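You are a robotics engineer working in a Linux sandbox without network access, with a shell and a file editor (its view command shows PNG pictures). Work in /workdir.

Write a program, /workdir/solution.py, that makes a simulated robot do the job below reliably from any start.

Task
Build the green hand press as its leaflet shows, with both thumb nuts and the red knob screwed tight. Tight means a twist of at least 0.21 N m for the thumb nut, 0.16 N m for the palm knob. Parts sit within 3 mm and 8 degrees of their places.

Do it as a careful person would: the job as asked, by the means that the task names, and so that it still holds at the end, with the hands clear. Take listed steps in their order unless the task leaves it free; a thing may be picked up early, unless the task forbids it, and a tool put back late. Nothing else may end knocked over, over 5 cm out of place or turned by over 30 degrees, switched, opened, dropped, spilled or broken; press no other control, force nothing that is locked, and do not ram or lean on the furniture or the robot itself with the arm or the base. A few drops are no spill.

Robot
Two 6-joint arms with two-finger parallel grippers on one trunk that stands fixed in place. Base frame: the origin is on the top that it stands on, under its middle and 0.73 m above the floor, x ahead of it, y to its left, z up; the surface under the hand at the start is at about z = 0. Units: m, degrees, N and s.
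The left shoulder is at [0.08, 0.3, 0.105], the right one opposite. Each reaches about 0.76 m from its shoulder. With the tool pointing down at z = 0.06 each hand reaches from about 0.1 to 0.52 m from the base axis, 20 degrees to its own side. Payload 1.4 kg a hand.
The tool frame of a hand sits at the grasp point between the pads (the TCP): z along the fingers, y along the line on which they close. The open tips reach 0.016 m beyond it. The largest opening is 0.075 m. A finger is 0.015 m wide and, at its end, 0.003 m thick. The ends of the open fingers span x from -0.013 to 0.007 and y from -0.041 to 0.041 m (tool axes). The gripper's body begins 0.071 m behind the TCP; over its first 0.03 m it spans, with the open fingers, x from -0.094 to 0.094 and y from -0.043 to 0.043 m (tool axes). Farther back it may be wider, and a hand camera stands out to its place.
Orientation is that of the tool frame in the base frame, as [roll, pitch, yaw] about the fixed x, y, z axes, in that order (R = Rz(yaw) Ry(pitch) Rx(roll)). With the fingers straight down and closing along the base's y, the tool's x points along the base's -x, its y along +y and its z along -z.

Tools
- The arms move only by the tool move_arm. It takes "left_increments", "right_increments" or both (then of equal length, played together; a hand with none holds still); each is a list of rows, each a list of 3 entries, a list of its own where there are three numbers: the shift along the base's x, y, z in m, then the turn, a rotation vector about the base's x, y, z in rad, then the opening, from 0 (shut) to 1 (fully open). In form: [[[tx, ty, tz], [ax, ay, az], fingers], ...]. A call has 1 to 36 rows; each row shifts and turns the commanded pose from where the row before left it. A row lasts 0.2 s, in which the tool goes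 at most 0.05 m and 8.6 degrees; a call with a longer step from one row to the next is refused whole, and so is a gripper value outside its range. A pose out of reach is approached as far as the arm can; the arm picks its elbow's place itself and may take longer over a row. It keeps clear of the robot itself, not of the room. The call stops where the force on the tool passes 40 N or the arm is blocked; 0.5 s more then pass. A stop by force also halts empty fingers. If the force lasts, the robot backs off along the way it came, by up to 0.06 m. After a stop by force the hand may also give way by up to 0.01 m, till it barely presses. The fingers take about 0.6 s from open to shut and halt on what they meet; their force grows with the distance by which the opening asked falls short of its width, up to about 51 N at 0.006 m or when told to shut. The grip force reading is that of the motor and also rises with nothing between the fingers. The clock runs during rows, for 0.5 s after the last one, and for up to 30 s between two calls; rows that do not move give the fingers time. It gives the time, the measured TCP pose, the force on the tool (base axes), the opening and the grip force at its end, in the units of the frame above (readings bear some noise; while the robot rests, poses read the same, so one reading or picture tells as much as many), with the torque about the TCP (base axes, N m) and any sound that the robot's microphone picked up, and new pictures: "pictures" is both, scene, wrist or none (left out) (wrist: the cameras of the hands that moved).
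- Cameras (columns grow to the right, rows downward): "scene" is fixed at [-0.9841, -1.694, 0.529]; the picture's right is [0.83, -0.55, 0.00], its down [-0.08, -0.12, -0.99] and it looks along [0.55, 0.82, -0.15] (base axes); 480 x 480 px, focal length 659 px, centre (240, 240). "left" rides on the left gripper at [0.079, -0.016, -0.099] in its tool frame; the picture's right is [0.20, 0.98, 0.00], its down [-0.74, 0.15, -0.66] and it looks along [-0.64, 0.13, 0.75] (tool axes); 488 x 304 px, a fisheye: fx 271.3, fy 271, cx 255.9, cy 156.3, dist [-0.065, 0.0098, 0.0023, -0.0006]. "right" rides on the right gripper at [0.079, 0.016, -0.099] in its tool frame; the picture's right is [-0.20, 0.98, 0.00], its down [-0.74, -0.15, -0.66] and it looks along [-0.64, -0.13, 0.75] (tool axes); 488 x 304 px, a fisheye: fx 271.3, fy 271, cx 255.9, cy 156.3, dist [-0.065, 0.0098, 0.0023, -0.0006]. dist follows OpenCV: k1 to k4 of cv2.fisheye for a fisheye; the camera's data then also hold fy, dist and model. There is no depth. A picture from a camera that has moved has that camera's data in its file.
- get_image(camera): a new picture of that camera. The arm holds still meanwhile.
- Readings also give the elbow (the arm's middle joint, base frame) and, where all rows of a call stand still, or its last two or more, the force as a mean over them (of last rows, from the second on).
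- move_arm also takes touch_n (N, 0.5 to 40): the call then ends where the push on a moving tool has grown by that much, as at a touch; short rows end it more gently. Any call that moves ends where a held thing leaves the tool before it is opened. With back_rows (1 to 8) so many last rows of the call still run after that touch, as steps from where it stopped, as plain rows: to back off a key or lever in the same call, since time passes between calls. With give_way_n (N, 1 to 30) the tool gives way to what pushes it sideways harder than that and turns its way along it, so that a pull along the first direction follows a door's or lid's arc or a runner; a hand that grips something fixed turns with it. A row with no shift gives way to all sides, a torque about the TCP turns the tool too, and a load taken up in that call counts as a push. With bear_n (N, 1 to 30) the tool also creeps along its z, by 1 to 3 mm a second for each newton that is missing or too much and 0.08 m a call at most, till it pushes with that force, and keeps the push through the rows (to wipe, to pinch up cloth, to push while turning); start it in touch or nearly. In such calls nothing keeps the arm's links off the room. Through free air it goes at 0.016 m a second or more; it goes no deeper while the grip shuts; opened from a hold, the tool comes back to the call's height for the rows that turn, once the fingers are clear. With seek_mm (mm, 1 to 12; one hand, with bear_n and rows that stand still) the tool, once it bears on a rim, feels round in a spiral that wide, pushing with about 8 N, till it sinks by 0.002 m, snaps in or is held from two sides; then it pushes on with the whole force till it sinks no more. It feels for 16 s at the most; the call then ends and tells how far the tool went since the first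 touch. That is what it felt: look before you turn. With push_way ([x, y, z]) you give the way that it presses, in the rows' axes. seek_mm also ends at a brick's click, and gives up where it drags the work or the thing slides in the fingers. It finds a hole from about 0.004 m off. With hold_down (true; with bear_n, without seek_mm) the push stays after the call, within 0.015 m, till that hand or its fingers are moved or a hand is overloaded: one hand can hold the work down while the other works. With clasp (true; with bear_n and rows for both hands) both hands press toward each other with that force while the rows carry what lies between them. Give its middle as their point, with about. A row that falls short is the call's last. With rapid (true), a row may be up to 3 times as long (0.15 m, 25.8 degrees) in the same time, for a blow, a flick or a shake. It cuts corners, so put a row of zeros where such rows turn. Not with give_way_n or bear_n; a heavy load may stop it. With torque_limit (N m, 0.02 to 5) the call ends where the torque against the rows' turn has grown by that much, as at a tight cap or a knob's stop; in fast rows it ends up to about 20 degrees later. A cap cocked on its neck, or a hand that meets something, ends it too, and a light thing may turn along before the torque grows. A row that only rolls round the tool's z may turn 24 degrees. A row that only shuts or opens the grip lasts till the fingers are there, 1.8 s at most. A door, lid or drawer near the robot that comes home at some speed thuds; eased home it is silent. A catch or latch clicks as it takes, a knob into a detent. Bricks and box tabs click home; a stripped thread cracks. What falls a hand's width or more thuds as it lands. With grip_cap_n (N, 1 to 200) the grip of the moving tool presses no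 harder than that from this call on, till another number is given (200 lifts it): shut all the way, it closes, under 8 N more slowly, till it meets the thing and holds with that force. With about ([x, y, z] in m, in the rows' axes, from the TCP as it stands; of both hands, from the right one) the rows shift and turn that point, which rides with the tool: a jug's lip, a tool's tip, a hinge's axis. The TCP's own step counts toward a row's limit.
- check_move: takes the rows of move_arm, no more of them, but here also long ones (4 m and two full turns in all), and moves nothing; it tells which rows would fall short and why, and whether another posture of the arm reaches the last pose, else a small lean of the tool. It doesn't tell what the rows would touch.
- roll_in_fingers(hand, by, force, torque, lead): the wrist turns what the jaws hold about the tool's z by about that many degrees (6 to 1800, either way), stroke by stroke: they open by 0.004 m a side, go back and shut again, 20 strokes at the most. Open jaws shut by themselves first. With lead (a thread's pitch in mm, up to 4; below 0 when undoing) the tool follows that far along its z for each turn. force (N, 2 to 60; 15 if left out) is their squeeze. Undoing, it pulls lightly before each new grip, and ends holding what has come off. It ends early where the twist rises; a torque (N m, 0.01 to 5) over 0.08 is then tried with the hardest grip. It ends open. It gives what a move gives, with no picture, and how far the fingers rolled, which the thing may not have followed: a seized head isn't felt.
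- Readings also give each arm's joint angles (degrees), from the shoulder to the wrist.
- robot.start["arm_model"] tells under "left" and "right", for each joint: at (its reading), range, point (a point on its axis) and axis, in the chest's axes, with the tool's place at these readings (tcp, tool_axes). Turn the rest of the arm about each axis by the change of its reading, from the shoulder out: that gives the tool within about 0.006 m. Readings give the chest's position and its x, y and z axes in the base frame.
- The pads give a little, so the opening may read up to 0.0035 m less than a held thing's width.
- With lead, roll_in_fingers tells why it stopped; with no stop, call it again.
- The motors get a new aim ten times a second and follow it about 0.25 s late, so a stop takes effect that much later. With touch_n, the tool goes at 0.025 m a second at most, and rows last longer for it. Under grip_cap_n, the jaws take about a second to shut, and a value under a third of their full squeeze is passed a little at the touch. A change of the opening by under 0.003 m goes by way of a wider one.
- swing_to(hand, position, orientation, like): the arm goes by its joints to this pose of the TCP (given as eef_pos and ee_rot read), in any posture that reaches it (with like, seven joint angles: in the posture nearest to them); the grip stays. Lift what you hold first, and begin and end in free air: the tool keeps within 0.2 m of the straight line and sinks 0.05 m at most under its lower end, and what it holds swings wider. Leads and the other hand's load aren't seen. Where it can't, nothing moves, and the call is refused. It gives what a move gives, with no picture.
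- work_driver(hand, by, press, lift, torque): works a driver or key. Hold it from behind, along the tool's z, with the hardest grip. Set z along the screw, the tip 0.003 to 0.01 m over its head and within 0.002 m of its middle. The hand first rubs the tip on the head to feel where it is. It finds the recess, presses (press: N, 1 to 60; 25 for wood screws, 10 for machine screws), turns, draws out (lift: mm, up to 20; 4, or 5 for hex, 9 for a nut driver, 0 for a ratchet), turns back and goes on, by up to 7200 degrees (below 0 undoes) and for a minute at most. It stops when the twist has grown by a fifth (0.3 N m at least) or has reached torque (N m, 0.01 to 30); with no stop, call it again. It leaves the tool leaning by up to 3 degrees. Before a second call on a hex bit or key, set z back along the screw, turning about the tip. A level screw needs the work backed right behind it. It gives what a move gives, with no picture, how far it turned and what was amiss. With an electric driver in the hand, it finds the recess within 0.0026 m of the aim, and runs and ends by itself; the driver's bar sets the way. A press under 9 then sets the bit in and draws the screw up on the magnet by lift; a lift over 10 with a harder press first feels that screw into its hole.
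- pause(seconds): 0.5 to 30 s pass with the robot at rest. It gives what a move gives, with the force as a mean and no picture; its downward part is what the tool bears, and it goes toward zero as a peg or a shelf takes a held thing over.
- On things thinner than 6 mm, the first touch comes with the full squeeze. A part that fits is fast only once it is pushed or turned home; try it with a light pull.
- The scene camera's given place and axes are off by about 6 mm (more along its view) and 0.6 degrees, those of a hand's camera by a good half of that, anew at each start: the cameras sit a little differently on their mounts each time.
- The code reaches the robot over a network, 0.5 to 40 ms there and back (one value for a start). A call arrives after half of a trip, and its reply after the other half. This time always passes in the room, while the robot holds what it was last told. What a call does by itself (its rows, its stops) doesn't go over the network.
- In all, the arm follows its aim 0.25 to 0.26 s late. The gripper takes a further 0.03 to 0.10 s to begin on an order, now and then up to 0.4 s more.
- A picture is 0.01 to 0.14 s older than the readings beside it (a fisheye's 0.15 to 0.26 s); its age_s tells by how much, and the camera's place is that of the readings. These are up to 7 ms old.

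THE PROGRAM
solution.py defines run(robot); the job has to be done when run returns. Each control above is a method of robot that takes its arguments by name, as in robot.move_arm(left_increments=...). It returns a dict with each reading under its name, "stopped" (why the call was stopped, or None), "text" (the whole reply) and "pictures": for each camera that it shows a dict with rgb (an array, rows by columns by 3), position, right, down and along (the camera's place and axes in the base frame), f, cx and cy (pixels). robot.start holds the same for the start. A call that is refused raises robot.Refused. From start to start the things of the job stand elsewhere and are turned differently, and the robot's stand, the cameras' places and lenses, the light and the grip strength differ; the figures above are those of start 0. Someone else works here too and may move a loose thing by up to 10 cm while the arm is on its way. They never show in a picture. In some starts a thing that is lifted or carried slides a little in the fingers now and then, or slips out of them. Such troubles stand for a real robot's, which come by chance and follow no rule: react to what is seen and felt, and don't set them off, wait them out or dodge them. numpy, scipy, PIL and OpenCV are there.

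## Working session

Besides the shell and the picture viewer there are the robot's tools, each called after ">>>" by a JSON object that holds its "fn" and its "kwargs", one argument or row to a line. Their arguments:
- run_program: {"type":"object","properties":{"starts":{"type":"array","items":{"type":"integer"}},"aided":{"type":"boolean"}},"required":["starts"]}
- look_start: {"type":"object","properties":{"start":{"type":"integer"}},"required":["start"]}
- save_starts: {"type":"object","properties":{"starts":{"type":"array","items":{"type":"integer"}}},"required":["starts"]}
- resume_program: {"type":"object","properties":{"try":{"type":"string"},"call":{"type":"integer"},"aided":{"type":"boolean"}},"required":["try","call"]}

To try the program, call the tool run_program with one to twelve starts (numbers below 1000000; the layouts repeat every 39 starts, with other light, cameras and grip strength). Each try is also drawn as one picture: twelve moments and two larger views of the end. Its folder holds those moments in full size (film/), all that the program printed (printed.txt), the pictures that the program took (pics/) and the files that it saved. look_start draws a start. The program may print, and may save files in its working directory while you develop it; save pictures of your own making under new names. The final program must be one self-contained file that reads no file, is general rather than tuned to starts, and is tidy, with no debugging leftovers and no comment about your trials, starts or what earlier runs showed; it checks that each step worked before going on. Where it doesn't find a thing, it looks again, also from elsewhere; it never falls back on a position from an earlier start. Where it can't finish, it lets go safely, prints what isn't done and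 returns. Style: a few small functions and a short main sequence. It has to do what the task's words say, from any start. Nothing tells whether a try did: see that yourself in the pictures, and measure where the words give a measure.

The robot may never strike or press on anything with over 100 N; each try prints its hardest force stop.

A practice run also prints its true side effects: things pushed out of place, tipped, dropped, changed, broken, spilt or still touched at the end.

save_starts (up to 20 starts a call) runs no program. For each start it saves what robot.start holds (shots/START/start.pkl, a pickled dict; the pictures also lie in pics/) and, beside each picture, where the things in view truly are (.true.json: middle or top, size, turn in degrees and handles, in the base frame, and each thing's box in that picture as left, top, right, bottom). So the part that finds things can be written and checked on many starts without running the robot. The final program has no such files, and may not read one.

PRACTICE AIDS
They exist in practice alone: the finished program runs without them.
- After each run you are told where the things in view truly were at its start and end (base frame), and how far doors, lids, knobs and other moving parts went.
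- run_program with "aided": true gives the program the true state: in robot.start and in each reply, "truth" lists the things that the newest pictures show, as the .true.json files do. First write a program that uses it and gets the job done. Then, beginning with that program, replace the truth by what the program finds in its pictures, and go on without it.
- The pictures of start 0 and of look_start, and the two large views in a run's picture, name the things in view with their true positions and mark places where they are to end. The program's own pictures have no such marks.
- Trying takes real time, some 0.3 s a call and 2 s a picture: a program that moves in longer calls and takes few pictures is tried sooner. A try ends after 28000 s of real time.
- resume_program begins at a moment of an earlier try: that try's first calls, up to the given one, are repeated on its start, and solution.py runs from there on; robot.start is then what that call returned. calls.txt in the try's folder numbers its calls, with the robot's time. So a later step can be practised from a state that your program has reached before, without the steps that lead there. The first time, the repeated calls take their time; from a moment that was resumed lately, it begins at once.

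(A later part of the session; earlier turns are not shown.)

```bash
cd /workdir; cat src/50_arm.py src/30_view.py
```

```text
# ---------------------------------------------------------------- moving an arm

TUCKED = np.array([0, -30, 105, 70, 0, 0]) * DEG     # high over the table
SPARE_TRAVEL = np.array([3, 3, 20, 0.4, 5, 2]) * DEG  # kept from the joints' limits
SLACK = np.array([.13, .25, .25, .35, .45, .55]) * DEG   # how far friction lets each joint stand from its aim
SHAKE = SLACK * np.linspace(1.4, 0.35, 8)[:, None] * (2 * [(1, -1, 1, 1, 1, 1), (1, 1, -1, -1, 1, 1),
                                                           (-1, 1, -1, -1, -1, -1), (-1, -1, 1, 1, -1, -1)])
PINCH = np.array([-1, 0, 10.])                       # between the fingertips, in tool axes
SPARE = 6                                            # how far each open finger stands from a part


def joint_line(a, b):
    return np.linspace(a, b, int(abs(b - a).max() / (1.5 * DEG)) + 2)


class Arm:
    """One arm. Postures are joint angles as read; poses are true ones, once the arm is calibrated."""

    def __init__(self, robot, side, room):
        self.robot, self.side, self.room = robot, side, room
        self.chain = self.as_read = Chain(robot.start, side)
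        self.limits = self.chain.low + SPARE_TRAVEL, self.chain.high - SPARE_TRAVEL
        self.aim = self.note(robot.start)      # where the tool, as read, would rest if nothing held it back
        self.mount = self.given_mount = inv(self.aim) @ camera_pose(robot.start['pictures'][side])
        self.opening, self.load, self.tried = 75., None, []
        self.view = View(self, robot.start['pictures'][side])
        self.table_hue = table_hue(self.view)
        room.arms.append(self)

    @property
    def tool(self):
        return self.chain.tool(self.q)

    def posture_for(self, pose):
        return self.as_read.solve(pose, self.q, self.chain.low - 0.1, self.chain.high + 0.1)[0]

    def note(self, reply):
        """Takes in a reply; returns the tool's pose as read."""
        axes = Rotation.from_euler('xyz', reply[self.side + '_ee_rot'], degrees=True).as_matrix()
        pose = frame(axes, np.multiply(reply[self.side + '_eef_pos'], 1000))
        self.q = self.chain.posture(reply[self.side + '_joint angles'])
        self.q = self.posture_for(pose)         # the pose is read more finely than the joints
        self.gap, self.torque = reply[self.side + '_finger_gap'] * 1000, reply[self.side + '_wrist_torque']
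        return pose

    def look(self):
        self.note(self.robot.pause(seconds=0.5))
        self.view = View(self, self.robot.get_image(camera=self.side)['pictures'][self.side])
        return self.view

    def solve(self, goal, q=None, tip=PINCH):
        q = self.chain.guess(goal) if q is None else np.broadcast_to(q, goal.shape[:-2] + (6,))
        return self.chain.solve(goal, q, *self.limits, tip)

    def outline(self):
        """Boxes round the hand and the limbs, for the other arm to keep clear of."""
        points, axes, tool = self.chain.links(self.q)
        hand = hand_balls(self.gap, self.side)
        limbs, radii = arm_balls(points, axes)
        groups = (apply(tool, hand[:, :3]), hand[:, 3:]), (limbs[:4], radii[:4, None]), (limbs[4:], radii[4:, None])
        return [slab(*np.c_[(c - r).min(0), (c + r).max(0)].ravel()) for c, r in groups]

    def clearance(self, q, gap=None, without=None, floor=None):
        """The least room round the arm in posture q. Without a floor, the load is left out and the fingers may touch down."""
        points, axes, tool = self.chain.links(q)
        hand = hand_balls(self.opening if gap is None else gap, self.side)
        if self.load and floor is not None:
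            load = apply(self.load.pose, self.load.kind.points)
            hand = np.r_[hand, np.c_[load, np.ones(len(load))]]
        centres, (limbs, radii) = apply(tool, hand[:, :3]), arm_balls(points, axes)
        room = self.room.distance(np.concatenate([centres, limbs], -2), self, without) - np.r_[hand[:, 3], radii]
        low = centres[..., 2] - hand[:, 3] - (-15 * (hand[:, 2] > -30) if floor is None else floor)
        wrist = distance([STAND], limbs[..., 4:, :]) - radii[4:]
        return np.min([gaps.min(-1) for gaps in (room, low, wrist, self.own_room(q, hand))], axis=0)

    def own_room(self, q, hand):
        """How far the hand's balls are from the upper arm and the stand; the robot judges that by its readings."""
        points, _, tool = self.as_read.links(q)
        centres = apply(tool, hand[:, :3])
        offset, upper = centres - points[..., 1:2, :], points[..., 2:3, :] - points[..., 1:2, :]
        share = (offset * upper).sum(-1, keepdims=True).clip(0) / (upper * upper).sum(-1, keepdims=True)
        beside = norm(offset - share * upper, axis=-1) - np.where(hand[:, 0] > 10, 52, 66)
        return np.minimum(beside, distance([STAND], centres)) - hand[:, 3]

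    def row(self, a, b, share=1):
        return [((b - a)[:3, 3] * share / 1000).tolist(), (turn_of(b @ inv(a)) * share).tolist(), self.opening / 75]

    def allows(self, path):
        """Whether the robot would let the arm go through these postures."""
        aims = [self.aim, *self.as_read.tool(np.array(path))]
        reply = self.robot.check_move(**{self.side + '_increments': list(map(self.row, aims, aims[1:]))})
        return 'fall short' not in reply['text']

    def follow(self, path, stride=35, **options):
        """Moves along a path of postures; returns why it stopped early, or None."""
        poses = self.chain.tool(path)
        steps = np.maximum(norm(np.diff(poses[:, :3, 3], axis=0), axis=1),
                           340 * norm(turn_of(poses[1:] @ inv(poses[:-1])), axis=1))
        way = np.r_[0, np.cumsum(steps + 1e-6)]
        marks = np.r_[np.linspace(0, way[-1], int(way[-1] / stride) + 2)[1:], way[-1]]
        path = np.transpose([np.interp(marks, way, joint) for joint in path.T])
        for i in range(0, len(path), 33):
            stop = self.send(self.as_read.tool(path[i:i + 33]), **options)
            if stop:
                return stop

    def send(self, aims, **options):
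        rows, longest = [], 3 if options.get('rapid') else 1
        for aim in aims:
            shift, spin, _ = self.row(self.aim, aim)
            count = int(max(norm(shift) / 0.048, norm(spin) / (8.4 * DEG)) / longest) + 1
            rows += [self.row(self.aim, aim, 1 / count)] * count
            self.aim = aim
        reply = self.robot.move_arm(**{self.side + '_increments': rows}, pictures='none', **options)
        reached = self.note(reply)
        stop = reply['stopped'] or next((key for key in reply if 'out of reach' in key), None)
        if stop:
            self.aim = reached
        if self.load and self.gap < self.load.kind.width - 5:
            kind, self.load = self.load.kind, None
            self.open_for(kind)
            raise Trouble(f'the {kind.name} slipped out of the fingers')
        return stop

    def straight(self, goal, tip=PINCH, **options):
        """Moves the tool along a line."""
        here, t = self.tool, np.linspace(0, 1, 25)[:, None]
        axes = turn(t * turn_of(goal @ inv(here))) @ here[:3, :3]
        tips = (1 - t) * apply(here, tip[None]) + t * apply(goal, tip[None])
        return self.follow(self.solve(frame(axes, tips - axes @ tip), self.q, tip)[0], **options)

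    def grip(self, opening, **options):
        self.opening = opening
        self.send([self.aim] * 2, **options)

    def open_for(self, kind):
        self.grip(kind.width + 2 * SPARE)

    def settle(self, goal, tip=PINCH, within=0.7):
        """Shakes the joints loose just over the goal and comes down on it, till their give is made up for."""
        path = self.solve(np.array([at(z=z) @ goal for z in [5] * 9 + [3, 1.5, 0, 0]]), self.q, tip)[0]
        wanted = apply(self.chain.tool(path[-1]), tip[None])
        path[:8] += SHAKE
        stop = norm((goal - self.tool)[:3, 3]) > 8 and self.straight(at(z=5) @ goal, tip, stride=8)
        for _ in range(4):
            stop = stop or self.send(self.as_read.tool(path.clip(self.chain.low, self.chain.high)))
            off = (apply(self.tool, tip[None]) - wanted)[0] * [1, 1, 0.4]
            if stop or norm(off) < within:
                return stop
            self.aim = self.as_read.tool(self.q + (path[-1] - self.q) * (0.1 if norm(off) > 2 else 0.4))

    def route(self, goal, widening):
        """Postures that lead to the goal through free air. The room asked for widens away from tight ends."""
        ends = np.array([self.q, goal])
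        tight = self.clearance(ends, floor=self.room.floor) - 1.5

        def free(a, b):
            path = joint_line(a, b)
            need = (tight + widening * abs(path[:, None] - ends).max(-1) / DEG).min(1).clip(max=18)
            return (self.clearance(path, floor=self.room.floor) > need).all()

        def exits(q):
            tucked = TUCKED + [q[0], 0, 0, 0, 0, q[5]]
            ways = [q + u * (tucked - q + DICE.normal(0, 15 * DEG, 6) * (k % 2))
                    for k, u in enumerate(np.linspace(0.05, 1, 24))]
            return [q] + [w for w in np.clip(ways, *self.limits) if free(q, w)]

        if free(*ends):
            return ends
        routes = [(self.q, a, b, goal) for a, b in product(exits(self.q), exits(goal))]
        routes.sort(key=lambda r: norm(np.diff(r, axis=0) * [1, 1, 1, .6, .5, .3], axis=1).sum())
        return next((r for r in routes[::max(1, len(routes) // 80)] if free(r[1], r[2])), None)

    def climb(self, q):
        """Postures that lead straight up from q, as far as there is room, till the hand is over all loose things."""
        tool = self.chain.tool(q)
        lowest = apply(tool @ self.load.pose, self.load.kind.points)[:, 2].min() if self.load else tool[2, 3] - 16
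        path = self.solve(np.array([at(z=z) @ tool for z in np.arange(0, max(105 - lowest, 1), 10)]), q)[0]
        room = self.clearance(path, floor=0)
        return path[:1 + np.cumprod(room[1:] > min(room[0], 10) - 1.5).sum()]

    def pass_along(self, path):
        stop = abs(path[-1] - path[0]).max() > 1e-6 and self.follow(path)
        if stop:
            raise Trouble(f'the arm was stopped on its way: {stop}')

    def travel(self, goal):
        self.pass_along(self.climb(self.q))
        route = next((r for r in (self.route(goal, w) for w in (0.7, 0.2, 0)) if r is not None), None)
        if route is None:
            raise Trouble('there is no free way for the arm')
        for a, b in zip(route, route[1:]):
            self.pass_along(joint_line(a, b))


# ---------------------------------------------------------------- pictures and model fitting

FINGER = [(-42, -55, 2.4, 18.8), (-11.5, -29.5, 0.6, 7.2), (16, -5.4, -0.3, 2.3)]   # z, back edge, inner and outer face


def fingers(gap, sections=FINGER):
    def ring(side, z, back, inner, outer):
        y0, y1 = sorted((side * (gap / 2 + inner), side * (gap / 2 + outer)))
        return [(7.3, y1, z), (back, y1, z), (back, y0, z), (7.3, y0, z)]
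    return [Solid([ring(side, *c) for c in sections], (-.4, -.4, -.4)) for side in (1, -1)]


def palm(gap):
    return fingers(gap, [(-66, -75, 2.8, 25), FINGER[0]]) + [slab(-94, 9, -50, 50, -90, -57)]


class Lens:
    def __init__(self, picture):
        self.focal, self.centre = np.array([picture['f'], picture['fy']]), np.array([picture['cx'], picture['cy']])
        self.bend, self.size = np.array(picture['dist'], float), np.array(picture['rgb'].shape[1::-1])

    def project(self, points):
        r = np.hypot(points[..., 0], points[..., 1])
        t = np.minimum(np.arctan2(r, points[..., 2]), 1.5)
        scale = t * np.polyval(np.r_[self.bend[::-1], 1], t * t) / np.maximum(r, 1e-9)
        return self.centre + self.focal * scale[..., None] * points[..., :2]

    def shows(self, pixels, border=4):
        return ((pixels > border) & (pixels < self.size - 1 - border)).all(-1)


def camera_pose(picture):
    axes = Rotation.from_matrix(np.transpose([picture['right'], picture['down'], picture['along']]))
    return frame(axes.as_matrix(), np.multiply(picture['position'], 1000))


class View:
    """One picture of a hand camera, with the joint readings that go with it."""

    def __init__(self, arm, picture):
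        self.arm, self.lens, self.rgb, self.gap = arm, Lens(picture), picture['rgb'], arm.gap
        self.image = cv2.GaussianBlur(self.rgb.astype(np.float32), (0, 0), 0.6)
        self.q = arm.posture_for(camera_pose(picture) @ inv(arm.given_mount))
        self.fitted = [part.body for part in arm.room.built[1:]]

    @property
    def tool(self):
        return self.arm.chain.tool(self.q)

    @property
    def pose(self):
        return self.tool @ self.arm.mount

    @property
    def hand(self):
        return fingers(self.gap, FINGER[::2]) + palm(self.gap), self.tool

    def pixels(self, points):
        return self.lens.project(apply(inv(self.pose), points))

    def mask(self, bodies):
        """The pixels that the bodies cover."""
        mask = np.zeros(self.rgb.shape[:2], np.uint8)
        for solids, pose in bodies:
            for s in solids:
                along = np.linspace(s.starts, s.ends, 5).reshape(-1, 3)
                cv2.fillConvexPoly(mask, cv2.convexHull(np.int32(self.pixels(apply(pose, along)))), 1)
        return mask

    @cached_property
    def colours(self):
        """A mask for each colour, told by how its hue differs from the table's; and one of usable pixels."""
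        logs = np.log(cv2.GaussianBlur(self.image, (0, 0), 0.7) + 4)
        red, warm = np.moveaxis(-np.diff(logs) - self.arm.table_hue, -1, 0)
        yellow = warm - 1.35 * red
        usable = cv2.dilate(self.mask([self.hand] + self.fitted) | (self.image.max(2) < 3), np.ones((9, 9), np.uint8)) == 0
        wood = np.float32((yellow > -0.14) & (yellow < 0.07) & (abs(warm) < 0.15) & usable)
        light = logs[..., 1] - (cv2.blur(logs[..., 1] * wood, (61, 61)) + 1e-3 * np.median(logs[..., 1])) / (
            cv2.blur(wood, (61, 61)) + 1e-3)
        grey = (abs(yellow) < 0.2) & (warm > -0.48)
        coils = cv2.morphologyEx(np.uint8((warm < -0.38) & (yellow < 0.2)), cv2.MORPH_CLOSE, np.ones((5, 5), np.uint8)) > 0
        glare = (self.image[..., 1] > 238) & (light > 0.4)      # brass may shine white
        table = (wood > 0) & ~coils & (light > -0.6) & (light < 0.4)
        return dict(usable=usable, table=table, bare=table & (red > -0.045), blue=coils,
                    yellow=(abs(red) < 0.26) & (yellow > np.where(light > 0.5, 0.12, 0.35)) | glare,
                    green=(red < -0.3) & (yellow > 0.3), red=(red > 0.35) & (warm < 0.12),
                    steel=grey & (warm < -0.15) & (light > -0.1), black=grey & (warm < -0.15 - 0.2 * light) & (light < 0.3))

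    @cached_property
    def plain(self):
        """The image with the springs filled in, so that only their outlines are left."""
        wide, narrow = (cv2.getStructuringElement(cv2.MORPH_ELLIPSE, (size, size)) for size in (17, 5))
        inside = cv2.erode(cv2.morphologyEx(np.uint8(self.colours['blue']), cv2.MORPH_CLOSE, wide), narrow)
        blue = np.float32(self.colours['blue'])[..., None]
        paint = cv2.blur(self.image * blue, (19, 19)) / (cv2.blur(blue, (19, 19))[..., None] + 1e-6)
        share = cv2.GaussianBlur(np.float32(inside), (0, 0), 0.8)[..., None]
        return self.image + share * (paint - self.image)


def visible_edges(lens, solids, M, covers):
    """Points on the edges that a camera sees of solids at M (camera axes), about one to three pixels."""
    eye, found = inv(M)[:3, 3], []
    for s in solids:
        facing = [((eye - s.starts) * n).sum(1) > 0 for n in s.beside]
        rim = facing[0] != facing[1]
        k = np.nonzero(rim | (facing[0] & s.sharp))[0]
        length = norm(lens.project(apply(M, s.starts[k])) - lens.project(apply(M, s.ends[k])), axis=1) / 3
        count = np.maximum(length, 1).astype(int)
        k, n = np.repeat(k, count), np.repeat(count, count)
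        share = (np.arange(len(k)) - np.repeat(np.cumsum(count) - count, count) + 0.5) / n
        way = s.ends[k] - s.starts[k]
        found.append((s.starts[k] + way * share[:, None], unit(way), s.beside[0][k] + s.beside[1][k],
                      rim[k, None] * np.array(s.tint), np.minimum(np.repeat(length, count) / n, 1)))
    edges = [np.concatenate(column) for column in zip(*found)]
    seen = lens.shows(lens.project(apply(M, edges[0])))
    for others, N, margin in [(solids, M, -0.15)] + covers:
        points, eye = apply(inv(N) @ M, edges[0]), inv(N)[:3, 3]
        for s in others:
            seen &= ~s.hides(points, eye, margin)
    return [column[seen] for column in edges]


def match_edges(view, edges, M, reach):
    """Finds each edge point in the picture, within reach pixels: its pixel, its normal and a weight."""
    points, ways, outward, tints, weights = edges
    here, ahead, outside = (view.lens.project(apply(M, points + d)) for d in (0, 0.1 * ways, 0.1 * outward))
    along = unit(ahead - here)
    across = np.c_[-along[:, 1], along[:, 0]]
    across *= np.where(((outside - here) * across).sum(1) < 0, -1, 1)[:, None]
    steps = np.arange(-reach - 1.5, reach + 1.51, 0.5)
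    lines = here[:, None] + across[:, None] * steps[:, None]
    profile = sum(cv2.remap(view.plain, np.float32(lines + a * along[:, None]), None, cv2.INTER_CUBIC,
                            borderMode=cv2.BORDER_REPLICATE) for a in (-1, 0, 1)) / 3
    slope, steps = norm(profile[:, 2:] - profile[:, :-2], axis=2), steps[2:-2]
    before, middle, after = slope[:, :-2], slope[:, 1:-1], slope[:, 2:]
    hue = (np.log(np.maximum(profile, 0) + 8) * tints[:, None]).sum(2)
    leaves_hue = np.clip((hue[:, :-4] - hue[:, 4:]) / 0.1, 0.15, 1)
    score = ((middle >= before) & (middle >= after)) * leaves_hue * np.sqrt(middle) * np.exp(-0.85 * (steps / reach) ** 2)
    best = np.arange(len(points)), score.argmax(1)
    before, middle, after = before[best], middle[best], after[best]
    shift = steps[best[1]] + 0.25 * (before - after) / np.minimum(before - 2 * middle + after, -1e-6)
    return here + across * shift[:, None], across, (score[best] > 0) * np.clip((middle - 2) / 10, 0, 1) * weights


@dataclass
class Fit:
    view: View
    M: np.ndarray           # the body in camera axes
    firmness: np.ndarray    # how firmly the edges fix each of the six ways it can move
    quality: float          # the share of its visible edges that lie on edges of the picture
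    size: float             # how many edge points were visible

    @property
    def pose(self):
        return self.view.pose @ self.M


def fit(view, solids, pose, spread, covers=(), tries=3):
    """Lays the solids' edges on the picture, starting from a pose known to within spread (own axes)."""
    camera = inv(view.pose)
    covers = [(others, camera @ N, 1.5) for others, N in covers]
    expected, prior, rng = camera @ pose, np.diag(1 / np.square(spread)), np.random.default_rng(0)

    def settle(M, reaches):
        for reach in reaches:
            edges = visible_edges(view.lens, solids, M, covers)
            if len(edges[0]) < 10:
                return Fit(view, expected, np.zeros((6, 6)), 0, 0)
            points, (targets, across, weights) = edges[0], match_edges(view, edges, M, reach)
            for _ in range(4):
                here = view.lens.project(apply(M, points))
                miss = ((here - targets) * across).sum(1)
                g = ((view.lens.project(apply(M, points + 0.01 * np.eye(3)[:, None])) - here) * across).sum(2).T / 0.01
                J, w = np.c_[g, np.cross(points, g)], weights / (1 + (5 * miss / reach) ** 2) ** 1.5
                H = J.T @ (J * w[:, None])
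                M = M @ twist(-np.linalg.solve(H + prior, J.T @ (w * miss) + prior @ untwist(inv(expected) @ M)))
        return Fit(view, M, H, (weights * (abs(miss) < 0.7)).sum() / edges[4].sum(), edges[4].sum())

    best = settle(expected, (8, 6, 4, 3, 2, 2))
    for k in range(tries):
        jolt = rng.normal(size=6) * np.minimum(spread, [2, 2, 2, .015, .015, .015])
        other = settle(best.M @ twist(jolt), (5, 3, 2, 2)) if k else settle(expected, (3, 2, 2, 2))
        best = max(best, other, key=lambda f: f.quality)
    return best


def fit_fingers(view):
    def attempt(pose, tries=0):
        return fit(view, fingers(view.gap), pose, [4, 4, 4, .01, .01, .01], [(palm(view.gap), pose)], tries)
    starts = [view.tool @ at(*shift) for shift in product((-3.5, 3.5), repeat=3)]
    return attempt(max(map(attempt, starts), key=lambda f: f.quality).pose, tries=4)
```

```bash
cd /workdir; cat src/10_geom.py src/20_kin.py; cat dv2.py; ls runs | tail; ls runs/034* | head -30
```

```text
"""Builds the hand press with the left hand, guided by its camera.

Lengths are in mm and angles in rad; poses are 4 x 4 matrices.
"""
from contextlib import suppress
from copy import copy
from dataclasses import dataclass
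from functools import cached_property
from itertools import product

import cv2
import numpy as np
from numpy.linalg import inv, norm
from scipy.ndimage import distance_transform_edt, map_coordinates
from scipy.optimize import least_squares
from scipy.spatial.transform import Rotation

DEG = np.pi / 180
DICE = np.random.default_rng(0)


class Trouble(Exception):
    """A step did not work."""


# ---------------------------------------------------------------- poses and solids

def frame(R=np.eye(3), p=(0, 0, 0)):
    M = np.zeros(np.broadcast_shapes(np.shape(R)[:-2], np.shape(p)[:-1]) + (4, 4))
    M[..., :3, :3], M[..., :3, 3], M[..., 3, 3] = R, p, 1
    return M


def turn(w):
    return Rotation.from_rotvec(np.reshape(w, (-1, 3))).as_matrix().reshape(np.shape(w)[:-1] + (3, 3))


def turn_of(M):
    return Rotation.from_matrix(M[..., :3, :3].reshape(-1, 3, 3)).as_rotvec().reshape(M.shape[:-2] + (3,))


def twist(x):
    return frame(turn(x[..., 3:]), x[..., :3])


def untwist(M):
    return np.concatenate([M[..., :3, 3], turn_of(M)], -1)


def at(x=0, y=0, z=0, yaw=0):
    return frame(turn([0, 0, yaw]), (x, y, z))


def apply(M, points):
    return points @ np.swapaxes(M[..., :3, :3], -1, -2) + M[..., None, :3, 3]


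def unit(v):
    return v / (norm(v, axis=-1, keepdims=True) + 1e-12)


def nearest_turn(pose, like, freely):
    """The pose, turned about its upright axis in a way that doesn't matter, as near as can be to another."""
    x, y, _ = pose[:3, :3].T @ like[:3, 0]
    return pose @ at(yaw=np.arctan2(y, x) if freely else np.pi * (x < 0))


def pointing(yaw, pitch=0, roll=0):
    """Tool axes: fingers down, camera looking along yaw, tips swung that way by pitch."""
    return Rotation.from_euler('ZYX', [yaw, -pitch, roll]).as_matrix() @ np.diag([-1., 1, -1])


class Solid:
    """A convex body lofted through rings of corners, lowest first; one ring alone is a rim."""

    def __init__(self, rings, tint=(0, 0, 0)):
        V = np.array(rings, float)
        W = np.roll(V, -1, 1)
        up = np.broadcast_to([0, 0, 1.], V[:1].shape)
        side = unit(np.cross(W[1:] - V[:-1], V[1:] - W[:-1]))
        faces = np.concatenate([-up if len(V) > 1 else up, side, up])

        def join(*arrays):
            return np.concatenate([a.reshape(-1, 3) for a in arrays])
        self.tint, self.rim, self.corners = tint, len(V) == 1, join(V)
        self.starts, self.ends = join(V, V[:-1]), join(W, V[1:])
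        self.beside = join(faces[:-1], np.roll(side, 1, 1)), join(faces[1:], side)
        self.sharp = ((self.beside[0] * self.beside[1]).sum(1) < 0.6) | self.rim
        self.normals = join(side, -up[:, 0], up[:, 0])
        self.offsets = (self.normals * join(V[:-1], V[0, 0], V[-1, 0])).sum(1)

    def moved(self, M):
        other, R = copy(self), M[:3, :3]
        other.corners, other.starts, other.ends = (apply(M, p) for p in (self.corners, self.starts, self.ends))
        other.normals, *other.beside = (n @ R.T for n in (self.normals, *self.beside))
        other.offsets = self.offsets + other.normals @ M[:3, 3]
        return other

    def hides(self, points, eye, margin):
        if self.rim:
            return np.zeros(len(points), bool)
        f = points @ self.normals.T - self.offsets - margin
        g = eye @ self.normals.T - self.offsets - margin
        with np.errstate(all='ignore'):
            t = f / (f - g)
        enters = np.where(f > 0, np.where(g > 0, 2, t), 0).max(1)
        leaves = np.where((g > 0) & (f <= 0), t, 1).min(1)
        return enters < leaves


def rod(x, y, profile, tint=(0, 0, 0), sides=24):
    """profile: (height, radius) pairs."""
    a = np.arange(sides) * 2 * np.pi / sides
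    return Solid([np.c_[x + r * np.cos(a), y + r * np.sin(a), z + 0 * a] for z, r in profile], tint)


def box(a, b, profile, tint=(0, 0, 0)):
    """Half sizes a and b; profile: (height, inset) pairs."""
    return Solid([[(i * (a - c), j * (b - c), z) for i, j in ((1, 1), (-1, 1), (-1, -1), (1, -1))]
                  for z, c in profile], tint)


def slab(x0, x1, y0, y1, z0, z1):
    return Solid([[(x1, y1, z), (x0, y1, z), (x0, y0, z), (x1, y0, z)] for z in (z0, z1)])


def distance(bodies, points, far=120):
    """How far each point is from the nearest of the (solids, pose) bodies, up to far."""
    flat = points.reshape(-1, 3)
    nearest = np.full(len(flat), float(far))
    for solids, pose in bodies:
        corners = apply(pose, np.concatenate([s.corners for s in solids]))
        near = ((flat > corners.min(0) - far) & (flat < corners.max(0) + far)).all(1)
        local = apply(inv(pose), flat[near])
        for s in solids:
            if not s.rim and near.any():
                nearest[near] = np.minimum(nearest[near], (s.normals @ local.T - s.offsets[:, None]).max(0))
    return nearest.reshape(points.shape[:-1])


# ---------------------------------------------------------------- the arm's geometry

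GIVE = np.array([0, 1, 0.5, 1.9, 4.2, 0]) * DEG / 300   # how far each joint sags, for each mm of the hand's lever
PRELOAD = np.array([0, 1.5, 0.2, 0, 0, 0]) * DEG        # the share of that which the readings allow for
HAND_MIDDLE = np.array([[-35, 0, -120]])
STAND = ([rod(12, 0, [(0, 44), (75, 44)], sides=12),         # the robot's pole and the feet of its arms
          rod(0, 0, [(0, 40), (700, 40)], sides=12).moved(frame(turn([0, -0.3, 0]), (19, 0, 0)))]
         + [slab(24, 95, y - 124, y + 124, 0, 63) for y in (-300, 300)]), np.eye(4)


class Chain:
    """Kinematics of one arm; joint angles may come in batches."""

    def __init__(self, start, side):
        model = start['arm_model'][side]
        live = [i for i, axis in enumerate(model['axis']) if any(axis)]
        chest = frame(np.transpose(start['chest axes']), np.multiply(start['chest position'], 1000))
        self.points = apply(chest, np.array(model['point'])[live] * 1000)
        axes = unit(np.array(model['axis'])[live])
        sense = np.sign(axes.sum(1))                    # the two arms count some joints in opposite ways
        self.axes = axes * sense[:, None] @ chest[:3, :3].T
        self.live, self.scale, self.give = live, sense * DEG, 0
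        self.home = self.posture(model['at'])
        self.low, self.high = np.sort([self.posture(ends) for ends in np.transpose(model['range'])], axis=0)
        self.home_tool = chest @ frame(np.transpose(model['tool_axes']), np.multiply(model['tcp'], 1000))

    def posture(self, degrees):
        return (np.array(degrees)[self.live] - [0, 0, 0, 0, 90, 0]) * self.scale

    def corrected(self, offsets, shift):
        """The chain of an arm whose joints are off by offsets, and whose tool at home is off by shift."""
        true = copy(self)
        true.home, true.give = self.home + PRELOAD - offsets, GIVE
        shift = shift + (self.home_tool - true.tool(self.home))[:3, 3]
        true.points, true.home_tool = self.points + shift, at(*shift) @ self.home_tool
        return true

    def links(self, q):
        """Joint points, joint axes and the tool's pose."""
        M, points, axes = np.eye(4), [], []
        for k, (p, a) in enumerate(zip(self.points, self.axes)):
            R = turn(a * (q[..., k, None] - self.home[k]))
            M = M @ frame(R, p - R @ p)
            points.append(M[..., :3, :3] @ p + M[..., :3, 3])
            axes.append(M[..., :3, :3] @ a)
        points, axes, tool = np.stack(points, -2), np.stack(axes, -2), M @ self.home_tool
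        sag = axes * (self.give * np.cross(apply(tool, HAND_MIDDLE) - points, axes)[..., 2])[..., None]
        drop = np.cross(sag, tool[..., None, :3, 3] - points).sum(-2)
        return points, axes, frame(turn(sag.sum(-2)) @ tool[..., :3, :3], tool[..., :3, 3] + drop)

    def tool(self, q):
        return self.links(q)[2]

    def guess(self, goal):
        """A posture from which solve converges."""
        x, y = np.moveaxis(goal[..., :2, 3] - self.points[0, :2], -1, 0)
        q = np.broadcast_to(self.home, x.shape + (6,)).copy()
        q[..., 0] = np.arctan2(y, x)
        heading = np.arctan2(-goal[..., 0, 1], goal[..., 1, 1])
        q[..., 5] = (heading - q[..., 0] + np.pi) % (2 * np.pi) - np.pi
        return q

    def solve(self, goal, q, low, high, tip=np.zeros(3)):
        """Joint angles for a tool pose, and the angle and length by which they miss it.

        At a joint's limit the tool leans, and the tip (in tool axes) keeps its place.
        """
        for _ in range(12):
            q = np.clip(q, low, high)
            points, axes, tool = self.links(q)
            here = tool[..., :3, :3] @ tip + tool[..., :3, 3]
            miss = np.concatenate([goal[..., :3, :3] @ tip + goal[..., :3, 3] - here,
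                                   20 * turn_of(goal @ inv(tool))], -1)
            J = np.concatenate([np.cross(axes, here[..., None, :] - points), 20 * axes], -1)
            step = np.linalg.solve(J @ np.swapaxes(J, -1, -2) + 0.1 * np.eye(6), J @ miss[..., None])[..., 0]
            J = J * ~(((q >= high) & (step > 0)) | ((q <= low) & (step < 0)))[..., None]
            step = np.linalg.solve(J @ np.swapaxes(J, -1, -2) + 0.1 * np.eye(6), J @ miss[..., None])[..., 0]
            q = q + step / np.maximum(1, abs(step).max(-1, keepdims=True) / 0.4)
        return np.clip(q, low, high), norm(miss[..., 3:], axis=-1) / 20, norm(miss[..., :3], axis=-1)


def hand_balls(gap, side):
    """Balls (x, y, z, radius) that cover the hand, in tool axes."""
    finger = [(14.3, 1.7, (5.5, 0.5, -5)), (5, 3, (4, -4, -12)), (-6, 4, (3, -5, -13, -21)), (-18, 5.5, (2, -9, -20, -31)),
              (-32, 8.5, (-1, -14, -27, -40)), (-53, 12, (-4, -24, -44, -64, -80))]
    balls = [(x, s * (gap / 2 + r), z, r) for z, r, xs in finger for x in xs for s in (1, -1)]
    balls += [(x, y, -76, 16) for x in (-6, -30, -54, -78) for y in (-30, -10, 10, 30)]
    balls += [(-44, 0, z, 31) for z in (-110, -145, -180)]
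    y = -16 if side == 'left' else 16
    balls += [(-15 + 100 * t, y * t, -115 + 10 * t, 8) for t in (.15, .3, .45, .6, .75)] + [(85, y, -105, 18)]
    return np.array(balls, float)


def arm_balls(points, axes):
    """Centres and radii of balls that cover the upper arm, the forearm and the wrist."""
    t = np.linspace(0, 1, 6)[:, None]
    shoulder, elbow, wrist, cross = (points[..., k, None, :] for k in (1, 2, 3, 4))
    along = unit(wrist - elbow)
    corner = elbow + 14 * along + 58 * np.cross(along, axes[..., 2, None, :])
    centres = [shoulder + t[2:] * (elbow - shoulder), corner + t * (wrist - corner), cross + 18 * axes[..., 4, None, :]]
    return np.concatenate(centres, -2), np.array([38, 38, 48, 77, 54, 44, 36, 36, 36, 44, 44.])

import pickle,cv2,numpy as np
from mont import mont
np.set_printoptions(precision=2,suppress=True,linewidth=200)
def load(r): return pickle.load(open(f'/workdir/runs/{r}/log.pkl','rb'))
def pics(L,side='left'): return [(i,e['o']['pictures'][side]) for i,e in enumerate(L) if side in (e['o'].get('pictures') or {})]
import glob,core
class Fake:
    def __init__(s,L): s.start=L[0]['o']
SURV=['008_start0','008_start6']+[f'009_start{k}' for k in(3,5,7,9,12,13,20,21,24,34)]
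def views(L,arm=None,side='left'):
    arm=arm or core.Arm(Fake(L),side,core.Room());V=[]
    for i,e in enumerate(L):
        if side+'_eef_pos' in e['o']: arm.note(e['o'])
        if side in (e['o'].get('pictures') or {}):
            v=core.View(arm,e['o']['pictures'][side]);v.i=i;v.tag=e['tag'];v.truth=e['o'].get('truth');V.append(v)
    return arm,V
def truth(L):
    th={}
    for e in L:
        t=e['o'].get('truth') or []
        for x in (t['things'] if isinstance(t,dict) else t): th[(x['name'],tuple(x['centre']))]=x
    return list(th.values())
def ortho(v,z=0,res=2,x=(0,700),y=(-300,850)):
    X,Y=np.meshgrid(np.arange(x[1],x[0],-res),np.arange(y[1],y[0],-res),indexing='ij')
    uv=v.lens.project(core.apply(core.inv(v.pose),np.stack([X,Y,X*0+z],-1).astype(float))).astype(np.float32)
    return cv2.remap(v.rgb,uv,None,cv2.INTER_LINEAR)
def draw(f,solids=None,covers=(),z=4,pad=12,crop=True,M=None):
    v=f.view;M=f.M if M is None else M
    e=core.visible_edges(v.lens,solids,M,[(o,core.inv(v.pose)@N,1.5) for o,N in covers]);uv=v.lens.project(core.apply(M,e[0]))
    im=cv2.resize(cv2.convertScaleAbs(v.rgb[:,:,::-1],alpha=1.3),None,fx=z,fy=z,interpolation=cv2.INTER_CUBIC)
    for p in uv: cv2.circle(im,tuple(((p+.5)*z*16-8).astype(int)),16,(255,0,255),-1,cv2.LINE_AA,4)
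    if not crop or not len(uv): return im
    a=np.maximum(uv.min(0)-pad,0).astype(int)*z;b=(uv.max(0)+pad).astype(int)*z
    return im[a[1]:b[1],a[0]:b[0]]
def sh(M):
    return np.r_[M[:3,3],core.Rotation.from_matrix(M[:3,:3]).as_euler('xyz',degrees=True)]
NAMES={'die':'brass die','ram':'press ram','bridge':'press bridge','spring':'return spring','collar':'stop collar','thumb nut':'thumb nut','knob':'palm knob'}
PAL=dict(table=(40,70,110),green=(0,200,0),blue=(255,0,0),yellow=(0,255,255),red=(0,0,255),steel=(200,200,200),black=(120,0,120))
def classes(v):
    im=np.zeros_like(v.rgb)
    for k,c in PAL.items(): im[v.colours[k]&v.colours['usable']]=c
    return im
import base64,os
def state(run,k=0):
    """room from a checkpoint (offline)"""
    src=open('/workdir/dev/log.py').read();g=dict(vars(core));
    exec(src[src.index('KINDS='):src.index('_fit=fit')]+src[src.index('def restore'):src.index('def save')].replace('room.arms[0].look()',''),g)
    return g['restore'](None,pickle.load(open(glob.glob(f'/workdir/runs/{run}/state_{k}_*.pkl')[0],'rb')))
def view_at(L,i,arm):
    for e in L[:i+1]:
        if arm.side+'_eef_pos' in e['o']: arm.note(e['o'])
    return core.View(arm,L[i]['o']['pictures'][arm.side])
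def things(e):
    t=e['o'].get('truth') or []
    return t['things'] if isinstance(t,dict) else t
032_start72
033_start41
034_start40
034_start41
034_start44
034_start52
034_start60
034_start66
034_start75
034_start80
runs/034_start40:
calls.txt
dev.txt
ev.pkl
film
film.png
fits.pkl
log.pkl
pics
printed.txt
solution.py
state_0_55.pkl
state_1_91.pkl
state_2_141.pkl
state_3_306.pkl
state_4_351.pkl
state_5_511.pkl

runs/034_start41:
calls.txt
dev.txt
ev.pkl
film
film.png
fits.pkl
log.pkl
pics
printed.txt
solution.py
state_0_53.pkl
```

```bash
cd /workdir; export OMP_NUM_THREADS=1; cat lg.sh; ./lg.sh 034_start40 'zzzz' 200 | awk -F'[][]' '$2>=351 && $2<=385' | head -70; cat tr.py | head -20
```

```text
#!/bin/bash
# lg.sh run 'exclude regex' [width]
grep -v "$2" /workdir/runs/$1/dev.txt | sed 's/array//g; s/np.float[0-9]*//g; s/  */ /g; s/\[ /[/g; s/\. *\]/]/g; s/\.,/,/g; s/-> //; s/[()]//g; s/stopped: move_arm stopped in//; s/; the commanded.*//' | cut -c1-${3:-150}
[351] fit base q0.71 n171 moved [0.65 1.18 0.34 0.23 -0.15 -0.15]
[351] fit ram q0.84 n267 moved [0.24 0.78 1.95 -0.41 0.18 -0.08]
[351] on_press ram [348.29 187.47 58.34] true [348, 188, 103], -90.0, 0 t639.4
[352] choose_grip collar [140. 450] merit 6.2 pitch 0 at [-1.73 -1. 19.35] q [48.91 -29.64 141.87 57.65 -1.1 -79.34] direct True
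[352] choose_grip collar [395. 282.5] merit 6.2 pitch 0 at [-0.17 -0.98 18] q [5.73 16.73 100.62 61.92 -3.29 74] direct True
[356] fit collar q0.92 n57 moved [-2.16 -1.44 1.62 0. 0.01 0]
[356] fit collar q0.91 n57 moved [-3.86 1.76 1.43 -0. 0. 0]
[356] locate [136.04 451.76 1.62 0. 0.01 0] true [140, 452, 6], -163.0, 0
[360] fit collar q0.87 n65 moved [-0.26 -1.16 2.11 -0. 0.03 -0]
[360] fit collar q0.87 n65 moved [0.22 -0.45 0.85 0.01 0.03 -0]
[360] locate [136.26 451.31 2.47 0.01 0.04 0] true [140, 452, 6], -163.0, 0
[360] pick collar 654.6
[362] settle 2 left [-0.48 0.39 2.91] [-0.14 -0.02 0.18] F [0.7 -0.1 1.4]
[367]  row 3 left hand: the arm was blocked
[367] PRINT the arm was stopped on its way: stopped in row 3 left hand: the arm was blocked
[367] take_stock collar 666.3
[367] retire 666.3
[368] put_down 667.3
[369]  row 2 left hand: the arm was blocked
[369] PRINT the arm was stopped on its way: stopped in row 2 left hand: the arm was blocked
[369] take_stock collar 668.4
[369] retire 668.4
[370] put_down 669.4
[373]  row 11 left hand: the held thing left the tool
[373] ['heard: thud']
[374] PRINT the collar slipped out of the fingers
[374] take_stock collar 676.5
[374] retire 676.5
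[380] fit base q0.79 n193 moved [-0.57 1.22 0.76 -0.01 -0.07 0.18]
[380] fit collar q0.32 n23 moved [0.39 -0.05 -3.44 0.01 0.02 0]
[380] on_press collar False true [393, 283, 6], -3.0, 0 t688.3
[384] fit base q0.77 n447 moved [-0.44 -0.2 1.38 -0.19 -0.06 0.03]
[384] fit collar q0.22 n37 moved [-0.06 0.35 -0.06 -0.02 -0. -0]
[384] on_press collar False true [393, 283, 6], -3.0, 0 t698.3
# tr.py run first last [side]: trace of calls
import sys
from dv2 import *
from core import *
L=load(sys.argv[1]);side=sys.argv[4] if len(sys.argv)>4 else 'left'
for i,e in enumerate(L):
    o=e['o']
    if int(sys.argv[2])<=i<=int(sys.argv[3]) and side+'_eef_pos' in o:
        rows=e['k'].get(side+'_increments',[]);d=np.sum([r[0] for r in rows],0)*1000 if rows else ''
        k={a:b for a,b in e['k'].items() if 'increments' not in a and a not in('pictures','seconds','hand')}
        print(i,e['call'][:5],len(rows),np.round(d,1) if rows else '',k or '',f"t{o['clock']}",np.array(o[side+'_eef_pos'])*1000,o[side+'_ee_rot'],'F',o[side+'_force'],'T',o[side+'_wrist_torque'],f"g{o[side+'_finger_gap']*1000:.1f}/{o[side+'_finger_force']}",(o['stopped'] or '')[:60])
```

```bash
cd /workdir; cat dev/log.py; cat dev/m2.py; cat show.py
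```

```text
# ---- dev logging
import pickle,io,base64,time,traceback
LOG=[];FITS=[];LAST=[];EV=[];_print=print
np.set_printoptions(precision=2,suppress=True,linewidth=200)
def sh(M): return np.r_[M[:3,3],Rotation.from_matrix(M[:3,:3]).as_euler('xyz',degrees=True)]
def say(*a): _print(f'[{len(LOG)-1}]',*a,file=TXT)
TXT=open('dev.txt','w',buffering=1)
class Rec:
    def __init__(s,robot): s.r=robot;s.start=robot.start;s.Refused=robot.Refused;s.tag='';LOG.append(dict(tag='start',call='start',k={},o=robot.start))
    def __getattr__(s,name):
        def f(**k):
            o=getattr(s.r,name)(**k);LOG.append(dict(tag=s.tag,call=name,k=k,o=o))
            if o.get('stopped'): say('   stopped:',name,o['stopped'][:150])
            snd=[l for l in o.get('text','').split('\n') if 'sound' in l or 'hear' in l]
            if snd: say('   ',snd)
            return o
        return f
KINDS=[BASE,DIE,FALLEN,SPRING,RAM,COLLAR,BRIDGE,NUT,KNOB]
_fit=fit
def fit(view,solids,pose,spread,covers=(),tries=3):
    f=_fit(view,solids,pose,spread,covers,tries);k=[k for k in KINDS if k.solids is solids] or [BASE]*(len(solids)>8)
    if k:
        say('  fit',k[0].name,f'q{f.quality:.2f} n{f.size:.0f}','moved',sh(inv(pose)@f.pose));LAST.append((k[0].name,f.quality,f.size,f.pose,f.view.pose,np.array(spread)))
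        e=visible_edges(view.lens,solids,f.M,[(o,inv(view.pose)@N,1.5) for o,N in covers])
        FITS.append((max(i for i,l in enumerate(LOG) if l['call'] in('get_image','start')),k[0].name,f.quality,view.lens.project(apply(f.M,e[0]))))
    return f
def traced(name,show=lambda r,*a:''):
    g=globals()[name]
    def f(*a,**k):
        if name in('pick','put_down','let_go','take_stock','pass_over','retire','inspect'): say(name,*[x.kind.name for x in a if hasattr(x,'kind')],last('clock'))
        r=g(*a,**k);t=show(r,*a)
        if t: say(' ->',name,t)
        return r
    globals()[name]=f
def pitch_of(g): return round(np.arctan2(-g[2,0],-g[2,2])/DEG)
def checkpoint(room,name):
    st=dict(built=[(p.kind.name,p.pose) for p in room.built],loose=[('fallen' if p.kind is FALLEN else p.kind.name,p.pose) for p in room.loose],bare=np.packbits(room.bare),floor=room.floor,
      arms=[dict(side=a.side,chain=a.chain.__dict__,as_read=a.as_read.__dict__,load=a.load and (a.load.kind.name,a.load.pose),**{k:getattr(a,k) for k in('q','limits','aim','mount','given_mount','opening','table_hue','gap')}) for a in room.arms])
    pickle.dump(st,open(f'state_{name}_{len(LOG)-1+CALL0}.pkl','wb'))
def restore(robot,st):
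    K={k.name:k for k in KINDS};K['fallen']=FALLEN;room=Room();room.floor=st['floor']
    room.built,room.loose=[[Part(K[n],p) for n,p in st[k]] for k in('built','loose')]
    room.bare=np.unpackbits(st['bare'])[:room.bare.size].reshape(room.bare.shape)>0;room.chart([])
    for d in st['arms']:
        a=Arm.__new__(Arm);a.__dict__.update(d);a.chain,a.as_read=Chain.__new__(Chain),Chain.__new__(Chain);a.chain.__dict__.update(d['chain']);a.as_read.__dict__.update(d['as_read']);a.robot,a.room,a.tried=robot,room,[]
        for c in(a.chain,a.as_read): c.__dict__.setdefault('give',0)
        if (a.chain.home==a.as_read.home).all(): a.chain=a.as_read
        if robot: a.note(robot.start)
        a.load=d['load'] and Part(K[d['load'][0]],d['load'][1]);room.arms.append(a)
    room.arms[0].look()
    return room
def save():
    pickle.dump(LOG,open('log.pkl','wb'));pickle.dump(EV,open('ev.pkl','wb'));pickle.dump(FITS,open('fits.pkl','wb'))

def print(*a,**k): say('PRINT',*a);_print(f'[{len(LOG)-1}]',*[str(x)[:110] for x in a],**k)
NAMES={'die':'brass die','ram':'press ram','bridge':'press bridge','spring':'return spring','collar':'stop collar','thumb nut':'thumb nut','knob':'palm knob'}
def true_near(kind,pose):
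    t=next((l['o']['truth'] for l in LOG[::-1] if l['o'].get('truth') is not None),[]);t=t['things'] if isinstance(t,dict) else t
    t=[(np.array(x['centre'])*1000,x['yaw'],x['tilt']) for x in t if x['name']==NAMES[kind.name]]
    return min(t,key=lambda x:norm(x[0]-pose[:3,3])) if t else None
def last(k): return next(l['o'][k] for l in LOG[::-1] if k in l['o'])
def event(tag,arm,step,home,**k):
    pose=arm.tool@arm.load.pose;t=true_near(step.kind,pose)
    EV.append(dict(tag=tag,i=len(LOG)-1,step=LEAFLET.index(step),home=home,pose=pose,tool=arm.tool,true=t,force=arm.force,fits=LAST[-3:],clock=last('clock'),**k))
    return f"{sh(inv(home)@pose)+[0,0,step.z,0,0,0]} F {arm.force} true {t} t{last('clock')}"
traced('choose_grip',lambda r,arm,part,step=0:f'{part.kind.name} {part.pose[:2,3]} merit {r[0]:.1f} pitch {pitch_of(r[1])} at {r[1][:3,3]} q {r[2]/DEG} direct {r[3]}')
traced('calibrate',lambda r,arm,ff,bf,*a:f'{(arm.as_read.home-arm.chain.home)/DEG} {sh(r)}\n{np.array([sh(inv(r)@f.pose) for f in bf])}' if len(bf)>5 else '')
traced('find_parts',lambda r,arm,*a:f'wall {arm.room.wall} '+' '.join(f'{"FALLEN" if p.kind is FALLEN else p.kind.name}{p.pose[:2,3]}' for p in arm.room.loose))
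traced('locate',lambda r,view,part:f'{"FALLEN "*(part.kind is FALLEN)}{sh(part.pose)} true {true_near(part.kind,part.pose)}')
traced('sight',lambda r,arm,step:event('sight',arm,step,r)+f' in hand {sh(arm.load.pose)} gap {arm.gap:.1f}')
traced('lower',lambda r,arm,step,home,h:f'to {h:.0f} '+event('lower',arm,step,home,h=h,short=r))
traced('next_aside',lambda r,m:f'{len(m)} {r}')
traced('pass_gate',lambda r,arm,step,home,gate:f'{step.kind.name} {gate}')
def mtraced(c,name,show):
    g=getattr(c,name)
    def f(s,*a,**k):
        r=g(s,*a,**k);t=show(r,s,*a)
        if t: say(' ->',name,t)
        return r
    setattr(c,name,f)
def where(s):
    p=inv(s.axis)@s.arm.tool@inv(s.grip);return np.r_[p[:3,3],(70-np.arctan2(p[1,0],p[0,0])/DEG)%360-70]
mtraced(Screwing,'swivel',lambda r,s,d:d and f"to {d}: {where(s)} F {s.arm.force} T {s.arm.torque} g {s.arm.gap:.1f}/{last('left_finger_force')} t{last('clock')}")
mtraced(Screwing,'take_hold',lambda r,s,d:f"{d}: {where(s)} F {s.arm.force} T {s.arm.torque} g {s.arm.gap:.1f}/{last('left_finger_force')}")
mtraced(Arm,'allows',lambda r,s,p:not r and f'NO {LOG[-1]["o"]["text"][:120]}')
_note=Arm.note
def note(s,o): s.force=np.array(o[s.side+'_force']);return _note(s,o)
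Arm.note=note
traced('on_press',lambda r,view,step,play:f"{step.kind.name} {r is not None and r[:3,3]} true {true_near(step.kind,seat_of(step,view.arm.room.built[0].pose))} t{last('clock')}")
traced('longest_stroke',lambda r,*a:f'pitch {pitch_of(r[0])} {r[1]/DEG} {r[2]}')
for n in('pick','put_down','let_go','lookout','take_stock','pass_over','retire','inspect'): traced(n)
_settle=Arm.settle
def settle(s,goal,tip=PINCH,*a,**k):
    n=len(LOG);r=_settle(s,goal,tip,*a,**k);say('    settle',len(LOG)-n,'left',(apply(s.tool,tip[None])-apply(goal,tip[None]))[0],turn_of(s.tool@inv(goal))/DEG,'F',s.force)
    return r
Arm.settle=settle

def run(robot):
    robot=Rec(robot)
    try:
        if STATE: room=restore(robot,STATE);left,right=room.arms
        else:
            room=Room();left,right=Arm(robot,'left',room),Arm(robot,'right',room)
            right.follow(joint_line(right.q,TUCKED))
            survey(left);checkpoint(room,0)
        for i in range(len(room.built)-1,10):
            do_step(left,LEAFLET[i]);checkpoint(room,i+1)
        retire(room.arms)
    except Exception: traceback.print_exc(limit=-2)
    finally: save();print('built',len(room.built)-1,'cpu',time.process_time())
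# show.py run [name filter] [first last]  -> tmp/a.png of fits
import sys
from dv2 import *
r=sys.argv[1];L=load(r);F=pickle.load(open(f'runs/{r}/fits.pkl','rb'))
lo,hi=int(sys.argv[2]),int(sys.argv[3]);z=float(sys.argv[4]) if len(sys.argv)>4 else 2;cols=int(sys.argv[5]) if len(sys.argv)>5 else 3
ims=[];lab=[]
for i,e in enumerate(L):
    if lo<=i<=hi and e['call']=='get_image':
        p=list(e['o']['pictures'].values())[0];im=cv2.resize(cv2.convertScaleAbs(p['rgb'][:,:,::-1],alpha=1.25),None,fx=z,fy=z,interpolation=cv2.INTER_CUBIC)
        fs={f[1]:f for f in sorted(F,key=lambda f:f[2]) if f[0]==i}
        for k,f in enumerate(fs.values()):
            for u in f[3]: cv2.circle(im,tuple(((u+.5)*z*16-8).astype(int)),12,[(255,0,255),(255,255,0),(0,0,255)][k%3],-1,cv2.LINE_AA,4)
        if z>1.2: im=im[:int(230*z),int(130*z):int(390*z)]
        ims.append(im);lab.append(f'{i} '+' '.join(f'{f[1]} {f[2]:.2f}' for f in fs.values()))
mont(ims,'tmp/a.png',cols,1,lab)
```

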